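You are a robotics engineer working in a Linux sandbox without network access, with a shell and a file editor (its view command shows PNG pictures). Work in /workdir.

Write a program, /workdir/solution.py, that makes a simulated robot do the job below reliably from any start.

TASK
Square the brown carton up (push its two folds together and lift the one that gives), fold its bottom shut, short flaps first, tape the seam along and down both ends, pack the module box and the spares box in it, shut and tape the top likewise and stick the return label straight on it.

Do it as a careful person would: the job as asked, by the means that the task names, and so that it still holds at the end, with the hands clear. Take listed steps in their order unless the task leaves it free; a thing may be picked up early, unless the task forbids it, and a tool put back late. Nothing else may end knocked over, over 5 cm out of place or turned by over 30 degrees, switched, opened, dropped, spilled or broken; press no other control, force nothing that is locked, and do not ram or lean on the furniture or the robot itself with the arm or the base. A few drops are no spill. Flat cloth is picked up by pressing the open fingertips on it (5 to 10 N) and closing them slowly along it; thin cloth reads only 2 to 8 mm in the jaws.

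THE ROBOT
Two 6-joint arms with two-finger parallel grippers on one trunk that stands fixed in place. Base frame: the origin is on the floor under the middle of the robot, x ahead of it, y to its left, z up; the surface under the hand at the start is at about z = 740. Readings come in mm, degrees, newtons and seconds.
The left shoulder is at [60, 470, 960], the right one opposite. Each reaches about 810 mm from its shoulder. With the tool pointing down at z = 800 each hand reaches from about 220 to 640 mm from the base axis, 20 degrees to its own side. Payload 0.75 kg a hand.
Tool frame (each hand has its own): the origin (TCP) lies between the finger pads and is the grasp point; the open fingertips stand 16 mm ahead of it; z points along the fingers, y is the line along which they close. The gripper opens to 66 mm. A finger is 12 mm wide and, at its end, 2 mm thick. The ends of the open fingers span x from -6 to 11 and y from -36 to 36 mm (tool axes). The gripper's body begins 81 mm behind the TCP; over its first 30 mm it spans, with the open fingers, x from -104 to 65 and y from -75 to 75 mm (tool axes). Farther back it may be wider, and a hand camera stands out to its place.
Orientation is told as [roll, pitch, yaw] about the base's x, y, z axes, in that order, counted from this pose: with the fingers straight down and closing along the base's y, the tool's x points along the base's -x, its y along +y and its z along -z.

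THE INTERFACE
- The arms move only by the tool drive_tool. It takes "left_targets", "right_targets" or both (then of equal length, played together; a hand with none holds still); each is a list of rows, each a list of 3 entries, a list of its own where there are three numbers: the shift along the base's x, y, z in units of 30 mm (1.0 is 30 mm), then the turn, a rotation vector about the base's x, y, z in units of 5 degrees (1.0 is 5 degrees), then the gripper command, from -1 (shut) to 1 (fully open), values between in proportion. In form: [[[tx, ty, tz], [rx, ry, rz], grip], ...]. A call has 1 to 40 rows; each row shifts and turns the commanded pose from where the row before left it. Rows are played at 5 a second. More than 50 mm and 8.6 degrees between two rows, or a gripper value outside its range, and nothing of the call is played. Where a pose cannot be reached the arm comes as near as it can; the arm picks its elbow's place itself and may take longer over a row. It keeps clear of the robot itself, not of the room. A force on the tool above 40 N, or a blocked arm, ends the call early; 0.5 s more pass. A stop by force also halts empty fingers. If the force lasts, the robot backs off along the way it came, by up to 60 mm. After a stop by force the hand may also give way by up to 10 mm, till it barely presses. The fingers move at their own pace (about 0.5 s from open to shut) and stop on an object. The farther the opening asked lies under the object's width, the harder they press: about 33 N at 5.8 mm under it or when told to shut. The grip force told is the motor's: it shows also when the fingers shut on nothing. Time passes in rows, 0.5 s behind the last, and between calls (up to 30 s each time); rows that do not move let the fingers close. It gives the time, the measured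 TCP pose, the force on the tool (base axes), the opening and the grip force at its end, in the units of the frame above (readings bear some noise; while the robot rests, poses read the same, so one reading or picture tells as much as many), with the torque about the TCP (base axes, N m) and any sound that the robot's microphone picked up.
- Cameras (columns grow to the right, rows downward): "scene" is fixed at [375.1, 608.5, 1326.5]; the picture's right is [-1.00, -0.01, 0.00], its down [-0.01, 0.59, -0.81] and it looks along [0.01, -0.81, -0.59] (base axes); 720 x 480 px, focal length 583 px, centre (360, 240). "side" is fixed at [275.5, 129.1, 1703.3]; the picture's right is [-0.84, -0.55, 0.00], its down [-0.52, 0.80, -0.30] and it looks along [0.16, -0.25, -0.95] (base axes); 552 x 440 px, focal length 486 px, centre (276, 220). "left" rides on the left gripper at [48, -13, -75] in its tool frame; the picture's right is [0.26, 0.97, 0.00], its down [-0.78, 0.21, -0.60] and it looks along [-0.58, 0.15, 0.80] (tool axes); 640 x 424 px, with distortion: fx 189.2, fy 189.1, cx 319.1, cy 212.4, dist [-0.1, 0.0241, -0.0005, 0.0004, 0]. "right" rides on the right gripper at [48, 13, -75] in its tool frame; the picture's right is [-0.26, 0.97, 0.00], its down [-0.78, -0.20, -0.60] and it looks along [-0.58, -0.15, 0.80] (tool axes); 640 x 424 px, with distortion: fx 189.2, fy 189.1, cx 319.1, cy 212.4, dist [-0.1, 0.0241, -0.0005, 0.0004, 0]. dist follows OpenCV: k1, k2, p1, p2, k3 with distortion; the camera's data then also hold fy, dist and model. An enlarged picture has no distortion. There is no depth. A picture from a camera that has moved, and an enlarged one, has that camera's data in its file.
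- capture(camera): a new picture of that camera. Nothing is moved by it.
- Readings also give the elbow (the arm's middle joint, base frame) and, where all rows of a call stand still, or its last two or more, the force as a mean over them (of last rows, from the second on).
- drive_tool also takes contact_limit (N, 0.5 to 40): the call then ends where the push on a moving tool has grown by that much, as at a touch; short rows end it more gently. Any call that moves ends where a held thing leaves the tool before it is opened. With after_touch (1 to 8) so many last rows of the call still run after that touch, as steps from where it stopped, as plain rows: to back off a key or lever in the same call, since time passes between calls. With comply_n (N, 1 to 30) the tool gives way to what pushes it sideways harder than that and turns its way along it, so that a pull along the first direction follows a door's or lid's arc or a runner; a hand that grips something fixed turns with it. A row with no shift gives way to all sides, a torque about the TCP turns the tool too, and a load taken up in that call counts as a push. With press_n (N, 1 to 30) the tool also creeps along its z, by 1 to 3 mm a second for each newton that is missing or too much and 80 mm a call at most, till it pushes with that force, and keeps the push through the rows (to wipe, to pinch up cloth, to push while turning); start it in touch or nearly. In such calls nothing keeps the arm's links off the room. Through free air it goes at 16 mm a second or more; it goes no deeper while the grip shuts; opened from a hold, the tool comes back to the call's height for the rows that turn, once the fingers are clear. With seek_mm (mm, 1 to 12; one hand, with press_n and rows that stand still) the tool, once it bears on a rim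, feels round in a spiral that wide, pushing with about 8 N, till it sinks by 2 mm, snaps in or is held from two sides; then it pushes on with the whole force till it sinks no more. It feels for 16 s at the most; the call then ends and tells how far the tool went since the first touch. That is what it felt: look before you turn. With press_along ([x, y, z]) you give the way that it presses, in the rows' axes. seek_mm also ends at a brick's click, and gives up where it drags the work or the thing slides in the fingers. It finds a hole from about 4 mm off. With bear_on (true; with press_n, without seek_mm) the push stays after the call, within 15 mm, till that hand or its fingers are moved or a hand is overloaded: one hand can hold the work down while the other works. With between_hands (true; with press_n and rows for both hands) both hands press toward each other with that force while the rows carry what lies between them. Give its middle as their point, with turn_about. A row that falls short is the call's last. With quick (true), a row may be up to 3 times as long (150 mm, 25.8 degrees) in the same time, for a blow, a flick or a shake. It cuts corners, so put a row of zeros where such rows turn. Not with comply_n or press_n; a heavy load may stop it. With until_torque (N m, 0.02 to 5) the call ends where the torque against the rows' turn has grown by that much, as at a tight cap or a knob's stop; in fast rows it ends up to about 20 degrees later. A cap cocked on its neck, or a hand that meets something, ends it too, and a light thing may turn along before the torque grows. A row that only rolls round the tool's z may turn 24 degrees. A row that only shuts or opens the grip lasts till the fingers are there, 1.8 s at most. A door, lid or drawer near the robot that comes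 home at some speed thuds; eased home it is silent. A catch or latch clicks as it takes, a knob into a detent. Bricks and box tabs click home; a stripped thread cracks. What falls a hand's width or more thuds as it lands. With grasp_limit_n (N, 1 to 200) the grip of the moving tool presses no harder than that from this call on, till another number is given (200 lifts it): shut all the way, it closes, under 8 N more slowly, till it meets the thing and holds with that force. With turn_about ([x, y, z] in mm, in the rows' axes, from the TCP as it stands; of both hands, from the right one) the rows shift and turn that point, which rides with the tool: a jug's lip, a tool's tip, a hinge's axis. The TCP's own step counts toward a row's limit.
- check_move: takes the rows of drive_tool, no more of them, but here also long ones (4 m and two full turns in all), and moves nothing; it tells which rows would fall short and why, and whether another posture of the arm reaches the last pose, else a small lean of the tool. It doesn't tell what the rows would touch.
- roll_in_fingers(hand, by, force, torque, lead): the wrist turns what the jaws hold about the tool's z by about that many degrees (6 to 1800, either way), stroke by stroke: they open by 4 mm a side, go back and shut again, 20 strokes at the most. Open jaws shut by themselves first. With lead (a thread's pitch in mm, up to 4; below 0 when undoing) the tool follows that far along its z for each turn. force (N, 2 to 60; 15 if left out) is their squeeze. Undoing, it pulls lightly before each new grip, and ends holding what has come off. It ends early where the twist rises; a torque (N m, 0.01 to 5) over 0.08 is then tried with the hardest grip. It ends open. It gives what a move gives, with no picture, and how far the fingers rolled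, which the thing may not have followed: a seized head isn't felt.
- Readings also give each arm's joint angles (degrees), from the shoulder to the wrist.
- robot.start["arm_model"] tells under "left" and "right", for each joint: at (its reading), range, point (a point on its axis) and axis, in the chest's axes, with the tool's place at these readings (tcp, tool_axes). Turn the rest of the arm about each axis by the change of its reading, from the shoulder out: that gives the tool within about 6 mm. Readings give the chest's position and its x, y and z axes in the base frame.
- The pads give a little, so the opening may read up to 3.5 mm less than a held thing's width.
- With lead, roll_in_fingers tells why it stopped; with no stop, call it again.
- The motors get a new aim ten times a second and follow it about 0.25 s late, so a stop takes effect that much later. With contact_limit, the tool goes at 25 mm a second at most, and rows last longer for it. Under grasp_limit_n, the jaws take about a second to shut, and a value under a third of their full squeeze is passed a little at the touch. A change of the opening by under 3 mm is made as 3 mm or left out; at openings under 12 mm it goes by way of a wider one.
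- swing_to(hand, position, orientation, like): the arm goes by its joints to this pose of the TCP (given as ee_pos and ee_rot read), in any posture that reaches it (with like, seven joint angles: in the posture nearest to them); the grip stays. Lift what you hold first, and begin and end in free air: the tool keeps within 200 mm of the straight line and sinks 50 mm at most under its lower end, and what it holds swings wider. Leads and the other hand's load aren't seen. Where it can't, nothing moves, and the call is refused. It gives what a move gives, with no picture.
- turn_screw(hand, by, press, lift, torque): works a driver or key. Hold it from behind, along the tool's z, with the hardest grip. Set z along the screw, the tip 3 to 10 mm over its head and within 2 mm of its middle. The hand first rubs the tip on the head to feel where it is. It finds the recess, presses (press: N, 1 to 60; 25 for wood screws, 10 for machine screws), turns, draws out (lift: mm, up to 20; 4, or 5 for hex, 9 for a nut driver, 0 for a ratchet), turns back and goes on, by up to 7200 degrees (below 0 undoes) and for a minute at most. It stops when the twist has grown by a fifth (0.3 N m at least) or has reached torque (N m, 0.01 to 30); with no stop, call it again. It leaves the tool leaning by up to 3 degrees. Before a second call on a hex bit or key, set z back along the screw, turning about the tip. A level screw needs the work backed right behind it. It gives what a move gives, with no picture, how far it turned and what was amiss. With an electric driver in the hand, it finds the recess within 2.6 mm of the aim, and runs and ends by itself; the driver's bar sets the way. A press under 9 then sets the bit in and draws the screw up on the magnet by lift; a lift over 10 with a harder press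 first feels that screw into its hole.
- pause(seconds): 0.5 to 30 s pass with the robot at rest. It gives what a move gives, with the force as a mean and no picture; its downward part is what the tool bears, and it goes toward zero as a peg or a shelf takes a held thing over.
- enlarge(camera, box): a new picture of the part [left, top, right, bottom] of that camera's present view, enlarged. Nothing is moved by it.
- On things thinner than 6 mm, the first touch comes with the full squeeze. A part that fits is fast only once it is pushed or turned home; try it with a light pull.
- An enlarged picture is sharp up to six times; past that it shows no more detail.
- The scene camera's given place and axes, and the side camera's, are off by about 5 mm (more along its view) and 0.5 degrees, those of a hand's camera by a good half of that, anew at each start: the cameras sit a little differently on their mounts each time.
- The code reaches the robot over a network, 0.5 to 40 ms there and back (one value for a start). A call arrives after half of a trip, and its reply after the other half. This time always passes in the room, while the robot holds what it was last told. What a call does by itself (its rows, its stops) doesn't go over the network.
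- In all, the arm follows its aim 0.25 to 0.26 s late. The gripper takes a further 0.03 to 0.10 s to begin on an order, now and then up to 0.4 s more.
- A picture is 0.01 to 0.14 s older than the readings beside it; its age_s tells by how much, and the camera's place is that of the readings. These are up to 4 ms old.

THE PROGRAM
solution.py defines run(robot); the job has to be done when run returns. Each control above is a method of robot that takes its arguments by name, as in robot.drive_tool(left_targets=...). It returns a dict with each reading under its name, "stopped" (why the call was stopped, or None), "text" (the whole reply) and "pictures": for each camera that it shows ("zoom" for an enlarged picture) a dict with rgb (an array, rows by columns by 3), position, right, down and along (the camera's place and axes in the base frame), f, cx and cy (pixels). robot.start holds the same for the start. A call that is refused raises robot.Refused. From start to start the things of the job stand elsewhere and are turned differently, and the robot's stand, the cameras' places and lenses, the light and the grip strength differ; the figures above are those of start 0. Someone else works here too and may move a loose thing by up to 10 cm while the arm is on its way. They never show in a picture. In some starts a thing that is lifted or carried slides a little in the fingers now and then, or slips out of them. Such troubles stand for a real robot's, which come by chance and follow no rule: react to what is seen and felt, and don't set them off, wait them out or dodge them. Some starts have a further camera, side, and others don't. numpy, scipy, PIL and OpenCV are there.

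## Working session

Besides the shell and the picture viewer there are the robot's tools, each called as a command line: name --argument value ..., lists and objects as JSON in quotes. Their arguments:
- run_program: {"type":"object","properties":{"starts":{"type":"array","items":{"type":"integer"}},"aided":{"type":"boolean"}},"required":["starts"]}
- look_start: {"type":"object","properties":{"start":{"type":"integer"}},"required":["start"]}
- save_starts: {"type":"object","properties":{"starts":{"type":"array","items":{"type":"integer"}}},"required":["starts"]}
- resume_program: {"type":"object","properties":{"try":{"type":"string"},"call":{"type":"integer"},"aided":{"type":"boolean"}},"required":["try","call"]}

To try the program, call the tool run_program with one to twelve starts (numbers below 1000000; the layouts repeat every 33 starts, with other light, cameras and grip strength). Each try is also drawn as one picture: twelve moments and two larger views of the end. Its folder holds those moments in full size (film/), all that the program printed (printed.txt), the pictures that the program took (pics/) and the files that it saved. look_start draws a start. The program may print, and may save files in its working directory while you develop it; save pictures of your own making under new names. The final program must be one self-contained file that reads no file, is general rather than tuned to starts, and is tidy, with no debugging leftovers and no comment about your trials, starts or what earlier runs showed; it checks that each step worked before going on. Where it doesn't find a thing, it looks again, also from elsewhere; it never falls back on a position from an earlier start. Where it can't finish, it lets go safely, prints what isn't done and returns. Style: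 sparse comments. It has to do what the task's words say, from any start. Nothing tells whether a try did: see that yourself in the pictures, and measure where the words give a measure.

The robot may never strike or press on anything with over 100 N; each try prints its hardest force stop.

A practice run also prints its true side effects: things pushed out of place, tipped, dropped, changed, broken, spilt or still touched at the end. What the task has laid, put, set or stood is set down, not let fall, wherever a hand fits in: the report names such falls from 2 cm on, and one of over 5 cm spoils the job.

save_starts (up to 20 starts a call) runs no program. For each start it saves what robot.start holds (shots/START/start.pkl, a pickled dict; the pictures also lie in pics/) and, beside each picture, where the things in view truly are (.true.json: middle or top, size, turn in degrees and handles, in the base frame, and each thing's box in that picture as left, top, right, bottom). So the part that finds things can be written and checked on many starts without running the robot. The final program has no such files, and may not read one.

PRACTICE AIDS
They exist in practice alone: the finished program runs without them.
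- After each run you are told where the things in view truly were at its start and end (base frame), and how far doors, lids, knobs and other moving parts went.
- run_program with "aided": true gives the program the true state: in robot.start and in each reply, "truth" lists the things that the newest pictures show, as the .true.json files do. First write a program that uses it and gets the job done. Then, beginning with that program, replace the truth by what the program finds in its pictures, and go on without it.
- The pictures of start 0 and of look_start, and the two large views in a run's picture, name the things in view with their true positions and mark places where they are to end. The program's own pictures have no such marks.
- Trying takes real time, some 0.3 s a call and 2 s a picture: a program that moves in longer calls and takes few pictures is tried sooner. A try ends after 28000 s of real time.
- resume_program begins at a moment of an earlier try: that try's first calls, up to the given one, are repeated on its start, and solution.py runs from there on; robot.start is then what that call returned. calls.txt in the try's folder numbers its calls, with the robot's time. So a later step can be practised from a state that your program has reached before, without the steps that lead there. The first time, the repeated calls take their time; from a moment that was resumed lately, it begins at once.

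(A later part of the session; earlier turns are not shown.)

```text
truly, at the start (base frame, mm): module box middle [279.0, 4.0, 755.0], turned 14.0 degrees; brown carton inside top [382.0, -142.0, 813.0], turned -133.0 degrees; spares box middle [323.0, 116.0, 756.0], turned 84.0 degrees; return label middle [462.0, 28.0, 815.0], turned -81.0 degrees; brown carton back wall middle [316.0, -273.0, 751.0], turned to 178.0 degrees (shut 90.0, open 0.0); label feeder middle [494.0, 33.0, 777.0], turned -81.0 degrees; brown carton back bottom flap middle [255.0, -215.0, 751.0], turned to 0.0 degrees (shut 90.0, open 0.0); brown carton right wall middle [295.0, -295.0, 744.0], turned to 2.0 degrees (shut 90.0, open 0.0); brown carton back top flap middle [377.0, -330.0, 751.0], turned to 0.0 degrees (shut 90.0, open 0.0); brown carton right bottom flap middle [237.0, -239.0, 744.0], turned to -0.0 degrees (shut 90.0, open 0.0); brown carton right top flap middle [353.0, -349.0, 744.0], turned to -0.0 degrees (shut 90.0, open 0.0); brown carton left wall middle [433.0, -149.0, 748.0], turned to 2.0 degrees (shut 90.0, open 0.0); brown carton front bottom flap middle [351.0, -113.0, 742.0], turned to 0.0 degrees (shut 90.0, open 0.0); brown carton left bottom flap middle [375.0, -94.0, 748.0], turned to 0.0 degrees (shut 90.0, open 0.0); brown carton front top flap middle [473.0, -229.0, 742.0], turned to 0.0 degrees (shut 90.0, open 0.0); brown carton left top flap middle [491.0, -204.0, 748.0], turned to 0.0 degrees (shut 90.0, open 0.0)
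truly, at the end (base frame, mm): brown carton middle [425.0, -122.0, 790.0], turned -47.0 degrees; module box middle [371.0, -169.0, 762.0], turned -48.0 degrees; brown carton inside top [372.0, -171.0, 748.0], turned -47.0 degrees; spares box middle [371.0, -169.0, 793.0], turned 133.0 degrees; return label middle [343.0, -191.0, 840.0], turned -137.0 degrees; brown carton left top flap middle [326.0, -121.0, 834.0], turned to 89.9 degrees (shut 90.0, open 0.0); brown carton back top flap middle [344.0, -193.0, 838.0], turned to 90.3 degrees (shut 90.0, open 0.0); brown carton front top flap middle [399.0, -146.0, 838.0], turned to 90.2 degrees (shut 90.0, open 0.0); brown carton left wall middle [302.0, -95.0, 790.0], turned to 91.0 degrees (shut 90.0, open 0.0); brown carton back wall middle [317.0, -217.0, 790.0], turned to 89.0 degrees (shut 90.0, open 0.0); brown carton right top flap middle [417.0, -218.0, 834.0], turned to 89.9 degrees (shut 90.0, open 0.0); brown carton left bottom flap middle [326.0, -121.0, 745.0], turned to 89.7 degrees (shut 90.0, open 0.0); brown carton right wall middle [440.0, -245.0, 790.0], turned to 91.0 degrees (shut 90.0, open 0.0); brown carton back bottom flap middle [344.0, -193.0, 742.0], turned to 90.0 degrees (shut 90.0, open 0.0); brown carton front bottom flap middle [399.0, -146.0, 742.0], turned to 90.0 degrees (shut 90.0, open 0.0); brown carton right bottom flap middle [417.0, -218.0, 745.0], turned to 89.7 degrees (shut 90.0, open 0.0)
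truly, parts that move: brown carton back wall turns from 90 (shut) to 0 (open) degrees: 178 at the start, 45 to 178 on the way, 89 at the end; brown carton back bottom flap turns from 90 (shut) to 0 (open) degrees: 0 at the start, 0 to 90.4 on the way, 90 at the end; brown carton right wall turns from 90 (shut) to 0 (open) degrees: 2 at the start, 2 to 135 on the way, 91 at the end; brown carton back top flap turns from 90 (shut) to 0 (open) degrees: 0 at the start, -59.2 to 90.4 on the way, 90.3 at the end; brown carton right bottom flap turns from 90 (shut) to 0 (open) degrees: -0 at the start, -0 to 108 on the way, 89.7 at the end; brown carton right top flap turns from 90 (shut) to 0 (open) degrees: -0 at the start, -0.1 to 106.1 on the way, 89.9 at the end; brown carton left wall turns from 90 (shut) to 0 (open) degrees: 2 at the start, 2 to 135 on the way, 91 at the end; brown carton front bottom flap turns from 90 (shut) to 0 (open) degrees: 0 at the start, -0.1 to 90.4 on the way, 90 at the end
```

```bash
cd /workdir; ls runs/165_start282 runs/165_start282/pics | head -60; cat runs/165_start282/printed.txt; cat runs/165_start282/calls.txt | cut -c1-200
```

```text
runs/165_start282:
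calls.txt
film
film.png
pics
printed.txt
solution.py

runs/165_start282/pics:
000_left.json
000_left.png
000_right.json
000_right.png
000_scene.json
000_scene.png
000_side.json
000_side.png
003_left.json
003_left.png
004_right.json
004_right.png
007_left.json
007_left.png
008_right.json
008_right.png
009_scene.json
009_scene.png
013_left.json
013_left.png
014_right.json
014_right.png
017_left.json
017_left.png
018_right.json
018_right.png
019_scene.json
019_scene.png
022_left.json
022_left.png
023_right.json
023_right.png
027_left.json
027_left.png
028_right.json
028_right.png
033_left.json
033_left.png
034_right.json
034_right.png
1 5.2 s drive_tool
2 5.2 s capture
3 5.3 s capture
4 13.5 s drive_tool
5 13.5 s capture
6 13.6 s capture
7 13.6 s capture
8 22.2 s drive_tool
9 23.4 s drive_tool
10 23.4 s capture
11 23.4 s capture
12 31.8 s drive_tool
13 31.9 s capture
14 31.9 s capture
15 32.0 s capture
16 40.6 s drive_tool
17 40.6 s capture
18 40.6 s capture
19 49.3 s drive_tool
20 54.2 s drive_tool
21 54.2 s capture
22 54.3 s capture
23 62.9 s drive_tool
24 64.9 s drive_tool
25 64.9 s capture
26 64.9 s capture
```

```bash
cd /workdir; wc -l src/*.py; cat runs/165_start277/printed.txt; ls runs/165_start277; wc -l runs/165_start277/calls.txt
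```

```text
   247 src/arm.py
   196 src/base.py
   207 src/hook.py
   668 src/job.py
   146 src/know.py
   181 src/plan.py
   221 src/see.py
   211 src/shape.py
    24 src/t_sv.py
    90 src/view.py
   256 src/ways.py
  2447 total
Trouble with shutting and taping its bottom: a long flap stands open
Trouble with shutting and taping its bottom: the card is not between the fingers
Trouble with shutting and taping its bottom: the card is not between the fingers
Trouble with shutting and taping its bottom: the card is not between the fingers
Trouble with shutting and taping its bottom: the card is not between the fingers
Trouble with shutting and taping its bottom: the card is not between the fingers
Trouble with shutting and taping its bottom: the card is not between the fingers
Trouble with shutting and taping its bottom: the card is not between the fingers
Not done: shutting and taping its bottom, turning it over, spreading its flaps, packing the module box, packing the spares box, shutting and taping its top, peeling the label off, sticking it on, putting the tape gun back
calls.txt
film
film.png
pics
printed.txt
solution.py
288 runs/165_start277/calls.txt
```

```bash
cd /workdir; cat src/job.py
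```

```text
# ---------------------------------------------------------------- the job

SLACK = np.zeros(3)


def part(ways, i, j=None): return {h: way[i:j] for h, way in ways.items()}


class Job(Watcher):
    def __init__(self, robot):
        super().__init__(robot)
        self.label, self.held, self.hold = held_label(), None, None
        self.fold_height, self.homes, self.rolled = 0.0, {}, False

    def grasp(self, h, thing, plan, width, idle=None, **limit):
        """Shut the fingers on a thing; the way that plan() gives comes down to the grasp in its third pose."""
        arm, way = self.arm[h], self.approach(thing, lambda: {h: plan()}, idle)[h]
        self.move(h, way[1], hold=1)
        self.settle(h, within=2)
        self.confirm(thing)
        self.move(h, way[2], step=8, hold=1)
        if norm(arm.miss()) > 7:
            raise Trouble(f'the fingers do not get down round the {thing.name}')
        self.move(h, grip=-1, rows=6, **limit)
        if abs(arm.width() - width) > 4:
            raise Trouble(f'the {thing.name} is not between the fingers')
        return way

    def lift(self, h, thing, way, weight):
        self.held = h, thing, way[:3]
        self.away.append(thing)
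        self.arm[h].bear(weight, at(inv(way[2]) @ thing.pose(), cloud(thing.local, 40)))
        self.move(h, way[1::-1], step=12, hold=1)

    def set_down(self, T):
        h, thing, _ = self.held
        arm = self.arm[h]
        self.move(h, up(T, 18), step=15)
        arm.bear()
        self.move(h, T, step=5, hold=1)
        if not arm.gripping() or arm.miss()[2] > 12:
            raise Trouble(f'the {thing.name} does not come down in its place')
        self.move(h, grip=min(1, arm.width() / 33 - 0.15), rows=4, grasp_limit_n=200)
        self.held = None
        self.away.remove(thing)
        self.move(h, up(T, 60), step=15)

    def put_back(self):
        h, _, way = self.held
        self.enter(**{h: way, other(h): [HOME[other(h)]]})
        self.set_down(way[2])

    def carry(self, h, thing, Q, target=None):
        """Bring a box to the pose Q, which rides with the thing `target` if there is one."""
        def plan():
            found = plan_carry(h, thing, Q, self.room(thing))
            if not found:
                raise Trouble(f'the {thing.name} is out of reach')
            return found

        self.move(h, grip=1)
        way = self.grasp(h, thing, plan, thing.size[1] - 1, other(h), grasp_limit_n=18)
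        self.lift(h, thing, way, 1.5)
        grip = inv(way[2]) @ thing.pose()
        Q = way[5] @ grip
        self.move(h, way[3:5], step=20, hold=1)
        if target:
            Q = inv(target.pose()) @ Q
            self.locate(target, self.looks())
            Q = target.pose() @ Q
        T = Q @ inv(self.in_hand(h, thing, grip, *HANDS))
        self.move(h, up(T, max(way[4][2, 3] - T[2, 3], 30)))
        self.settle(h, within=2)
        self.set_down(T)
        thing.x = A([*Q[:2, 3], yaw_of(Q)])
        self.move(h, up(T, max(way[4][2, 3] - T[2, 3], 60)))

    def draw_out(self, thing):
        room = self.room(thing)
        h, Q = plan_drawing(thing, room, self.front)
        self.move(h, grip=-1)
        way = self.approach(thing, lambda: {h: drawing(h, thing, Q, room)}, other(h))[h]
        self.move(h, way[1], step=15)
        self.move(h, way[2], step=5)
        self.move(h, push=-5 * EZ, rows=2, hold=1)
        self.move(h, way[3], push=2 * unit(tip(way[3]) - tip(way[2])) - 5 * EZ, step=8, hold=1)
        self.move(h, [up(way[3], 15), way[4]], push=SLACK, step=15)
        thing.x = np.r_[Q[:2, 3], thing.x[2]]
        self.find(thing)

    def lay_flat(self, thing):
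        def tippable(P, room, margin): return plan_tipping(thing, P, room, self.front, HANDS, margin + 4)

        def plan(hands, margin):
            found = plan_tipping(thing, thing.pose(), self.room(thing), self.front, hands, margin)
            if not found:
                raise Trouble(f'there is no room to lay the {thing.name} flat')
            return found

        if not tippable(thing.pose(), self.room(thing), 0):
            self.park(thing, 0 * self.unknown, tippable)
        h, _ = plan(HANDS, 1)
        self.move(h, grip=1)
        way = self.grasp(h, thing, lambda: plan([h], -1)[1], thing.size[1] - 1, other(h), grasp_limit_n=18)
        self.move(h, way[3:6], step=8, hold=1)
        self.move(h, grip=thing.size[1] / 33 - 0.4, rows=4, grasp_limit_n=200)
        self.move(h, way[6], step=8)
        thing.x = np.r_[tip(way[5])[:2], thing.x[2]]
        self.find_box(thing)
        if on_its_side(thing):
            raise Trouble(f'the {thing.name} still stands on its side')

    def park(self, thing, keep_out, suits=None):
        def plan(*without): return plan_parking(thing, self.room(*without), keep_out, self.front, suits)

        if not graspable(thing, thing.pose(), self.room(thing), self.attempt):
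            self.draw_out(thing)
        found = plan(thing)
        if not found and suits and (crowded := plan(*self.boxes)):
            self.clear_away([at(crowded[1], cloud(block([0, 0, 20], [190, 120, 10]), 15))])
            found = plan(thing)
        if not found:
            raise Trouble(f'there is no place for the {thing.name}')
        h, Q = found
        self.carry(h, thing, Q)
        self.find(thing)

    def clear_away(self, clouds, later=()):
        """Set the boxes aside that lie in the way of these clouds of points."""
        zone = Room(footprint(*clouds), [])
        for thing in self.boxes:
            if thing not in self.away and zone(at(thing.pose(), cloud(thing.local, 10))).min() < 12:
                self.park(thing, footprint(*clouds, *later))

    def drag(self, x):
        high = 140 * sd(self.wall_angle() - 1.5)
        self.go(gl=-1, gr=-1)
        ways = self.approach(self.carton, lambda: dragging(self.carton.pose(), place(x), self.room(self.carton), high))
        self.go(**{h: up(way[1], 14) for h, way in ways.items()}, step=15)
        self.go(**part(ways, 1, 2), step=6)
        self.go(fl=-5 * EZ, fr=-5 * EZ, rows=2, hold=1)
        ways = {h: [up(T, self.arm[h].miss()[2]) for T in way[1:-1]] for h, way in ways.items()}
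        self.go(**part(ways, 0, 1), **{'f' + h[0]: 2.5 * unit(tip(way[-1]) - tip(way[-2])) - 5 * EZ for h, way in ways.items()}, rows=2)
        self.go(**part(ways, 1), step=12, hold=1)
        self.go(**{h: up(arm.pose(), 60 + high) for h, arm in self.arm.items()}, fl=SLACK, fr=SLACK)
        self.carton = flat_carton(x)
        self.review()

    def make_room(self):
        for slack in (0, 2, 4, 6, 8):
            room, flat = self.room(self.carton, *self.boxes), flat_carton(self.carton.x[:3])
            plan = plan_squaring(flat, self.boxes, room, self.front, self.station, slack)
            if plan:
                x, clouds = plan
                tube = Tube('inverted', self.station, 90, [90] * 4)
                self.clear_away(clouds, flip_clouds(tube, *plan_flip(tube, room, self.front)))
                if (x == flat.x).all():
                    return
                self.drag(x)
        raise Trouble('there is no room to square the carton up')

    def wall_angle(self): return 1.5 if self.carton.state == 'flat' else self.carton.x[3]

    def square_up(self):
        if self.wall_angle() > 78 - self.attempt:
            return
        if self.wall_angle() < 15 or spare(squaring(self.carton.pose())) < 2:
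            self.make_room()
        carton, planned, a = self.carton, self.carton.x, self.wall_angle()
        self.go(gl=-1, gr=-1)
        self.approach(carton, lambda: squaring(carton.pose()))
        if norm(carton.x[:3] - planned[:3]) > 25:
            raise Trouble('the carton has moved')
        L, R = self.touch_folds(a)
        self.lift_fold(L, R, self.push_folds(R, a))
        self.carton = Tube('lying', carton.x, 85)
        self.review()
        if self.wall_angle() <= 77 - self.attempt:
            self.fold_height = max(self.fold_height - 1.5, -3)
            raise Trouble('the walls do not stand square')

    def touch_folds(self, a):
        """Set a fingertip against each fold; returns the carton's pose as each hand feels it."""
        C = self.carton.pose()
        self.go(left=at_left_fold(C, -110, 28), right=at_right_fold(C, 254, 22))
        self.settle(*HANDS)
        self.confirm(self.carton)
        self.go(left=at_left_fold(C, -109, 5), right=at_right_fold(C, 254, 5), step=4, hold=1)
        L = up(C, self.feel('left') - BENCH - 1.5)
        self.go(left=at_left_fold(L, -109, 1), fl=-8 * EZ)
        R = up(C, self.feel('right') - BENCH + self.fold_height) @ tf([-8, 0, 0])

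        def before_fold(d): return tf(d * C[:3, 0]) @ lifting(R, a)

        self.go(right=[before_fold(19), before_fold(16)], step=4 + a / 4, hold=1)
        self.settle('right', within=0.8)
        self.go(right=before_fold(11), step=3, hold=1)
        R = up(R, np.clip(-self.right.miss()[2], -3, 3))
        self.go(right=before_fold(0), step=4, hold=1)
        return L, R

    def push_folds(self, R, a):
        """Raise the right fold a little and push till it gives; returns the angle of the walls then."""
        def span(): return norm(tip(self.left.pose()) - tip(self.right.pose()))

        ex, b = R[:3, 0], min(a + 22, 90)
        self.go(fl=7 * ex - 8 * EZ, fr=10 * closing(R, a), rows=6, hold=1)
        before = span()
        self.go(right=arc(R, a, b), fr=10 * closing(R, b), step=5, hold=1)
        for force in (14, 18, 22, 26):
            if span() > before - 5:
                self.go(fl=0.75 * force * ex - 8 * EZ, fr=force * closing(R, b), rows=3, hold=1)
        if span() > before - 5:
            self.go(right=lifting(R, a), fl=SLACK, fr=SLACK, step=8)
            self.fold_height = min(self.fold_height + 1.5, 3)
            raise Trouble('the folds do not give')
        return b

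    def lift_fold(self, L, R, a):
        """From the upright on, the left hand is in the way, and the right one holds the carton by pressing down."""
        ex, b = R[:3, 0], min(a + 15, 92)
        self.go(right=arc(R, a, b), fr=11 * closing(R, b), fl=7 * ex - 8 * EZ, step=8)
        self.go(right=arc(R, b, 95), fr=9 * closing(R, 95), fl=6 * ex - 8 * EZ, step=10, hold=1)
        self.go(fr=-6 * ex - 18 * EZ, rows=3, hold=1)
        self.go(left=squaring(L)['left'][3:], fl=SLACK)
        self.go(right=arc(R, 95, OVERBEND), fr=-16 * EZ, step=8, hold=2)
        for force in (20, 24, 28):
            if tip(self.right.pose())[2] > at(R, right_fold(OVERBEND))[2] + 4:
                self.go(fr=-force * EZ, rows=2, hold=2)
        self.go(right=arc(R, OVERBEND, 115), fr=SLACK, step=10)
        self.go(right=arc(up(R, 2), 115, 88), step=10)
        self.go(right=up(self.right.goal, 12), step=4)
        self.go(right=tf(50 * ex + 60 * EZ) @ self.right.goal)

    def stand(self):
        tube, arm = self.carton, self.right
        if tube.state == 'lying':
            self.clear_away([tube_cloud(tube, standing(tube, self.station)[1])])
            self.go(gr=1)
            way = self.approach(tube, lambda: {'right': standing(tube, self.station)[0]}, 'left')['right']
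            self.go(right=way[1], step=15)
            self.settle('right')
            self.confirm(tube)
            self.go(right=way[2:4], step=12, hold=1)
            self.pinch('right')
            arm.bear(1.1, at(inv(way[3]), [tube.middle()[:3, 3]]))
            self.go(right=way[4:-2], step=15, hold=1)
            arm.bear()
            self.go(right=way[-2], step=5, hold=1)
            self.go(gr=-0.3, rows=4)
            self.go(right=way[-1], step=15)
            self.carton = Tube('inverted', landing(self.station), tube.x[3])
            self.find(self.carton)
        self.slide()

    def measure(self):
        if not self.locate(self.carton, self.looks()) and not self.attempt:
            raise Trouble('the carton is not where it should be')
        return self.carton.rim()

    def fold_short_flaps(self):
        """The right hand stays on both of them."""
        tube = self.carton

        def ways():
            U = tube.rim()
            return {'left': [up(short_left(U, -15), 70), short_left(U, -15), short_left(U, 105)],
                    'right': [up(short_right(U, -12), 50), short_right(U, -12), on_both_short(U)]}

        self.go(gl=-0.33, gr=1)
        way = self.approach(tube, ways)
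        self.confirm(tube)
        self.go(**part(way, 1, 2))
        U = tube.rim()
        ex = U[:3, 0]
        self.go(left=short_left(U, 0), right=short_right(U, 0), step=8)
        self.go(left=short_left(U, 15), right=short_right(U, 15), fl=4 * ex, fr=-4 * ex, step=5)
        self.go(left=[short_left(U, a) for a in range(30, 106, 15)], right=[short_right(U, a) for a in range(30, 106, 15)],
                fl=-5 * EZ, fr=-4 * EZ, step=10)
        self.go(right=on_both_short(U), step=6, hold=1)
        self.go(left=[short_left(U, 60), up(short_left(U, -15), 45)], fl=SLACK, fr=-10 * EZ, hold=1)
        tube.x[[3, 5, 7]] = 89, 100, 100
        if not self.locate(tube, self.looks()) or tube.x[3] < 80:
            tube.x[[3, 5, 7]] = 70, 0, 0
            raise Trouble('the short flaps have not gone in')

    def take_long_flap(self):
        """A twist bends the left flap over the short ones without pushing the carton away, and frees the right hand."""
        tube = self.carton
        U = tube.rim()
        way = creasing(U, min(tube.x[6], 57))
        self.enter(U[2, 3] + 20, left=way)
        self.go(gl=0.1 if tube.x[6] < 35 else -0.15, rows=2)
        self.go(left=way[1], step=15, hold=1)
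        self.pinch('left')
        self.go(left=way[2:8], fl=-5 * EZ, turn=4, hold=1)
        if self.right.push.any():
            self.go(right=up(self.right.goal, 110), fr=SLACK, step=15)
        self.go(left=way[8:], turn=4, hold=1)
        tube.x[5:] = 90, 57, 90

    def fold_long_flap(self, h):
        """The push is straight down, unless the other hand holds the carton."""
        tube, side, press = self.carton, -SIGN[h], self.arm[other(h)].push

        def on(a): return long_flap(tube.rim(), h, side, a)

        a = min(tube.x[5 + side], 75)
        self.move(h, grip=-1)
        self.enter(tube.rim()[2, 3] + 20, **{h: [back(on(a - 15), 65), on(a - 15), on(90)]})
        inward, a = -side * self.measure()[:3, 1] * press.any(), min(tube.x[5 + side], 75)
        self.move(h, on(a - 15))
        self.move(h, on(a), step=8)
        for b in (b for b in (-10, 15, 35, 52, 72, 90) if b > a + 5):
            force = min(1 + (b - a) / 4, 5 + b / 10) if b < 90 else 18
            self.move(h, on(b), push=force * (cd(b) * inward - sd(b) * EZ), step=6, hold=b // 90,
                      **{'f' + other(h)[0]: press - 0.7 * force * cd(b) * inward})
            if b > 70 and self.arm[h].miss()[2] > 8:
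                raise Trouble('a long flap does not go down')
        if self.arm[h].miss()[2] < -9:
            raise Trouble('the hand has slipped off a long flap')
        tube.x[5 + side] = 90

    def fold_long_flaps(self):
< truncated lines 326-343 >
...  self.stand_by('right', tube)
        self.carton = self.likeliest(self.looks(), [tube, *variants(tube)]) or tube
        if min(self.carton.x[[4, 6]]) < 75 or self.left.miss()[2] > 10:
            raise Trouble('a long flap stands open')

    def shove_gun(self, x):
        self.go(gr=0.5)
        way = self.grasp('right', self.gun, lambda: shoving_gun(self.gun.pose(), place(x), self.room(self.gun)), 21)
        self.go(right=way[3], step=8, turn=2, hold=1)
        self.gun.x = x
        self.go(gr=0.5, rows=4)
        self.go(right=way[4], step=15)

    def take_gun(self):
        """A gun that lies too near the trunk or the carton is slid away first."""
        gun = self.gun

        def plan():
            if gun_ease(gun.x, self.carton) < 1 or not self.left.push.any():
                raise Trouble('the tape gun is hard to reach while the flaps are held')
            return reaching_gun(gun.pose())

        if gun_ease(gun.x, self.carton) < 4:
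            self.shove_gun(plan_gun(gun, self.homes.setdefault(gun.name, gun.x), self.carton, self.room(gun)))
        self.go(gr=0.5)
        self.lift('right', gun, self.grasp('right', gun, plan, 21), 4.5)

    def return_gun(self):
        """If the gun was slid away or has slipped from the hand, it goes back to its place."""
        gun = self.gun
        for _ in range(3 * (gun.name in self.homes)):
            self.find(gun)
            off = gun.x - self.homes[gun.name]
            if norm(off[:2]) > 25 or abs(wrap(off[2])) > 12:
                self.shove_gun(self.homes[gun.name])
            else:
                break

    def roll_on_end(self, inward, *poses):
        """Press the roller on an end wall at each pose, harder till tape is heard to run; returns the sounds at each."""
        force, sounds = 8, []
        for T in poses:
            for force in range(force, 13, 2):
                self.go(right=T, fr=force * inward, fl=-0.7 * force * inward - 16 * EZ, rows=3, step=6, hold=1)
                if 'rip' in self.heard:
                    break
            sounds.append(self.listen())
        return sounds

    def tape(self):
        """Roll the tape up one end, along the seam and down the other end; tells whether it was heard to run so."""
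        U = self.carton.rim()
        grip = self.in_hand('right', self.gun, inv(gun_grip()), 'right')

        def T(*p): return rolling(U, *p) @ inv(grip)
        def aside(z): return U @ tool([-70, 55, z], -50, 45)

        self.enter(right=taping(U, grip, far_lean(U, grip)))
        grip = self.in_hand('right', self.gun, grip, *HANDS, 'scene')
        if self.gun.match < 0.5 and self.attempt < 2:
            raise Trouble('the tape gun has turned in the fingers')
        ex, lean, self.right.point = U[:3, 0], far_lean(U, grip), at(grip, ROLLER + [0, 0, 29])
        self.go(right=T(132, -37, 35))
        self.settle('right')
        self.listen()
        self.go(right=T(115, -37, 35), step=5)
        _, near = self.roll_on_end(-ex, T(115, -37, 37), T(115, -4, 37))
        self.go(right=T(114, 22, 30), fr=SLACK, fl=-14 * EZ, step=4)
        self.go(right=[T(92, 22, 22), T(90, 12, 20)], step=6)
        self.go(fr=-7 * EZ, rows=3, hold=1)
        self.go(right=T(25, 12, 10), fr=-2 * ex - 7 * EZ, step=8, hold=1)
        self.go(left=up(self.left.goal, 30), fl=SLACK, step=10)
        self.go(left=aside(35), gl=0)
        self.go(left=aside(3.5), step=8)
        self.go(fl=-16 * EZ, rows=3, hold=1)
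        self.go(right=[T(-50, 12, -20), T(-90, 12, -44)], step=8, hold=1)
        self.go(right=[T(-112, 15, -50), T(-124, 3, -55)], fr=SLACK, fl=-3 * ex - 16 * EZ, step=5, hold=1)
        along, high = self.listen(), np.clip(self.right.miss()[2], -3, 7)
        for out, top, end in ((-125, -17, -43), (-131, -26, -48)):  # close under the rim the gun may catch
            self.go(right=T(out, top - high, lean), fr=SLACK, fl=-3 * ex - 16 * EZ, step=5, hold=1)
            corner, far = self.roll_on_end(ex, T(-115, top - high, lean), T(-115, end - high, lean))
            along += corner
            if far:
                break
        self.go(right=T(-140, end - high, lean + 8), fr=SLACK, step=8)
        self.right.point = TIP
        self.go(right=[T(-140, 50, -25), T(0, 70, 0)], step=20)
        return 'rip' in near and along.count('rip') > 6 and far.startswith('rip') and 'snap' not in near + along

    def ends_taped(self):
        """Look at each end wall; None stands for one that is not to be seen."""
        U = self.carton.rim()
        sights = ([eye(at(U, [104, 0, -20]), far, yaw_of(U) + aside, 45)] for aside in (145, 135, 125) for far in (300, 260))
        self.enter(right=easiest('right', sights, 12, self.room()))
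        views = self.looks()
        return [tape_shows(views, U, end) for end in (1, -1)]

    def shut(self):
        if max(self.carton.x[[4, 6]]) < 75:
            self.slide()
            if self.carton.x[3] < 80:
                self.bend(132, 0)
                self.slide()
            if max(self.carton.x[[4, 6]]) < 41:
                self.fold_short_flaps()
            self.take_long_flap()
        self.fold_long_flaps()

    def seal(self):
        if not self.rolled:
            self.shut()
            self.take_gun()
            self.rolled = self.tape()
            self.go(left=up(self.left.goal, 15), fl=SLACK, step=5)
            self.go(left=back(up(self.left.goal, 15), 70))
            self.put_back()
        whole, self.rolled = self.rolled, False
        self.review()
        if min(self.carton.x[[4, 6]]) < 78:
            raise Trouble('the tape does not hold the flaps')
        self.carton = Tube(self.carton.state, self.carton.x, 90, [90] * 4, taped=True)
        seen = self.ends_taped()
        if not (whole and False not in seen or self.attempt > 2 and (whole or all(seen))):
            raise Trouble('the tape has not run from end to end')

    def turn_over(self):
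        tube = self.carton
        if tube.state == 'upright':
            return
        x, sense = plan_flip(tube, self.room(tube, *self.boxes), self.front)
        self.clear_away(flip_clouds(tube, x, sense))
        self.go(gl=1, gr=1)
        ways = self.approach(tube, lambda: flipping(tube.x, x, sense)[0])
        path = flipping(tube.x, x, sense)[1]

        def squeeze(i, force=7): return {'f' + h[0]: -SIGN[h] * force * path[i][:3, :3] @ DIAGONAL for h in HANDS}

        self.go(**part(ways, 1, 2))
        self.settle(*HANDS)
        self.confirm(tube)
        self.go(**part(ways, 2, 3), step=6)
        self.go(**squeeze(0), rows=4, hold=1)
        self.go(**part(ways, 3, 5), step=15)
        self.go(**part(ways, 5, 14), **squeeze(11))
        self.go(**part(ways, 14, -3), **squeeze(-1), hold=1)
        self.go(**part(ways, -3, -2), step=6, hold=1)
        self.carton = Tube('upright', x)
        self.go(**squeeze(0, 0), rows=3)
        self.go(**part(ways, -2, -1), step=10)
        self.go(**part(ways, -1))
        self.find(self.carton)

    def pinch(self, *hands):
        self.go(**{'g' + h[0]: -1 for h in hands}, rows=4)
        if not all(1 < self.arm[h].width() < 6 for h in hands):
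            raise Trouble('the card is not between the fingers')

    def unpinch(self, *hands, grip=0.1):
        self.go(**{'g' + h[0]: grip for h in hands}, rows=3)
        self.go(**{h: back(self.arm[h].goal, 60) for h in hands})

    def slide(self):
        """Draw the open carton to the station, if it is not there."""
        tube = self.carton
        for i in range(3):
            tube.face(self.station[2])
            wide = max(tube.x[[4, 6]]) < 35
            shift, turn = (32, 12) if not wide else (12, 6) if self.attempt else (20, 9)
            off = tube.x[:3] - self.station
            if norm(off[:2]) < shift and abs(off[2]) < turn and (i or in_tape_reach(tube)):
                return
            self.clear_away([tube_cloud(tube, [tube.middle(), tube.middle([*self.station, 90])])])
            h = max(HANDS, key=lambda h: min(spare(sliding(tube, self.station, h)), 10) + (h == 'right') * (3 if wide else -3))
            self.move(h, grip=0.2 if wide else -0.1)
            way = self.approach(tube, lambda: sliding(tube, self.station, h), other(h))[h]
            self.move(h, way[1], step=15, hold=1)
            self.pinch(h)
            self.move(h, way[2:], step=20, hold=1)
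            tube.x[:3] = self.station
            self.unpinch(h, grip=0.1 if wide else -0.35)
            self.find(tube)
        raise Trouble('the carton does not come along')

    def bend(self, walls, flaps):
        """Bend the walls or the long flaps to these angles, and let them spring back."""
        tube = self.carton
        self.go(gl=0.2, gr=0.2)
        ways = self.approach(tube, lambda: bending(tube, walls, flaps))
        self.go(**part(ways, 1, 2), step=15, hold=1)
        self.pinch(*HANDS)
        self.go(**part(ways, 2), hold=1)
        self.go(**{h: way[-2:-5:-1] for h, way in ways.items()})
        tube.x[[3, 4, 6]] = min(walls, 90), 0.45 * flaps, 0.45 * flaps
        self.unpinch(*HANDS)
        self.find(tube)

    def open_up(self):
        self.slide()
        self.bend(90, -60)
        self.slide()

    def pack(self, thing):
        def packable(P, room, margin): return plan_carry('right', thing, Q, room, P, margin)

        tube = self.carton
        Q = up(tube.pose(), 7 + sum(t.size[2] for t in self.boxes if t in self.away))
        self.find_box(thing)
        if (np.abs(at(inv(Q), thing.pose()[:3, 3]))[:2] > [100, 70]).any():
            if on_its_side(thing) and self.attempt < 6:
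                self.lay_flat(thing)
            if not packable(thing.pose(), self.room(thing), min(3 * self.attempt, 6)):
                self.park(thing, 0 * self.unknown, packable)
            self.carry('right', thing, Q, tube)
        self.away.append(thing)

    def peel(self):
        feeder = self.feeder
        self.find(feeder)
        hold = label_hold(up(feeder.pose(), 75), label_place(self.carton.rim()))
        self.go(gl=-0.2)
        way = self.approach(feeder, lambda: {'left': peeling(up(feeder.pose(), 75), hold)}, 'right')['left']
        self.go(left=way[1])
        self.settle('left')
        self.confirm(feeder)
        self.go(left=way[2], step=8, hold=1)
        self.go(gl=-1, rows=4)
        self.go(left=way[3], step=4, hold=1)
        self.go(left=way[4], step=6, hold=1)
        self.go(left=way[5], step=15, hold=1)
        paper = at(feeder.pose(), np.insert(border(0, (50, 84)), 2, 75, axis=1))[None]
        if np.median([(v.shows(paper) @ colours('white', 'grey')).mean() for v in self.looks()]) > 0.7:
            raise Trouble('the label has stayed on the feeder')
        self.hold = hold

    def pat(self, Q, *places):
        self.go(gr=0.1)
        self.enter(Q[2, 3], right=[over_label(Q, places[0], 60), over_label(Q, places[-1], 0)])
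        for y in places:
            self.go(right=over_label(Q, y, 15), step=15)
            self.go(right=over_label(Q, y, 3), step=6)
            self.go(fr=-6 * EZ, rows=2, hold=1)
            self.go(right=up(self.right.goal, 12), fr=SLACK)

    def lay_label(self):
        tube, hold, grip = self.carton, self.hold, label_grip(self.hold)
        self.left.bear(0, at(grip, cloud(self.label.local, 30)))
        way = self.approach(tube, lambda: {'left': laying(label_place(tube.rim()), hold)}, 'right')['left']
        self.left.bear()
        Q = label_place(tube.rim())
        self.go(left=way[0], rows=3)
        slip = grip @ inv(self.in_hand('left', self.label, grip, 'right', 'scene'))
        self.go(left=up(way[1], 14) @ slip)
        self.settle('left')
        self.go(left=[T @ slip for T in way[1:]], step=4, hold=1)
        self.pat(Q, 40, 15)
        self.hold = None
        self.go(left=on_label(Q, -35, 14, hold, 62) @ slip, gl=-0.6, rows=4)
        self.go(left=on_label(Q, -70, 14, hold, 62) @ slip, step=5, hold=1)
        self.go(left=on_label(Q, -120, 80, hold, 62))

    def stick(self):
        tube = self.carton
        if self.hold:
            self.lay_label()
        Q = label_place(tube.rim())
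        self.pat(Q, -10, -30, -44)
        self.go(right=over_label(Q, -44, 90))
        self.find(tube)
        label = stuck_label(Q[2, 3] + 0.5 - BENCH, [*Q[:2, 3], yaw_of(Q)])
        if not self.locate(label, self.looks(), 80):
            raise Trouble('the label is not to be seen on the carton')
        if abs(wrap(label.x[2] - tube.x[2], 90)) > 6:
            print('Not done: the label is not straight')

    def let_go(self):
        """Release what is pinched, draw the hands back, and put back what has been taken up."""
        keep = self.held[0] if self.held else 'left' if self.hold else None
        pressing = [h for h, arm in self.arm.items() if arm.goal[2, 2] < -0.6 and not arm.gripping()]
        for h, arm in self.arm.items():
            arm.relax()
            arm.point = TIP
            if h != keep or self.held and not arm.gripping():
                arm.bear()
            if h != keep and arm.gripping():
                self.move(h, grip=min(1, arm.width() / 33 - 0.3), rows=3, grasp_limit_n=200)
        for h, arm in self.arm.items():
            with suppress(Trouble):
                away = EZ if h in pressing else np.maximum(-arm.goal[:3, 2], [-1, -1, 0.5])
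                self.move(h, tf(50 * away) @ arm.goal, step=12, hold=1)
        if self.held and self.arm[keep].gripping():
            self.put_back()
        elif self.held:
            lost, self.held = self.held[1], None
            self.homes.setdefault(lost.name, lost.x)
            self.away.remove(lost)
            self.move(keep, grip=1, grasp_limit_n=200)
            find = self.find_box if lost in self.boxes else self.find
            find(lost)

    def steps(self):
        return [('finding the things', self.survey), ('squaring the carton up', self.square_up), ('standing it on end', self.stand),
                ('shutting and taping its bottom', self.seal), ('turning it over', self.turn_over), ('spreading its flaps', self.open_up),
                *((f'packing the {thing.name}', lambda thing=thing: self.pack(thing)) for thing in self.boxes),
                ('shutting and taping its top', self.seal), ('peeling the label off', self.peel), ('sticking it on', self.stick),
                ('putting the tape gun back', self.return_gun)]


def run(robot):
    job = Job(robot)
    steps = job.steps()
    for i, (what, step) in enumerate(steps):
        for job.attempt in range(8):
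            try:
                if job.attempt:
                    job.let_go()
                if job.attempt and i:
                    job.review()
                step()
                break
            except (Trouble, ValueError) as why:
                print(f'Trouble with {what}: {why}')
        else:
            with suppress(Trouble, ValueError):
                job.let_go()
            print('Not done:', ', '.join(what for what, _ in steps[i:]))
            return
```

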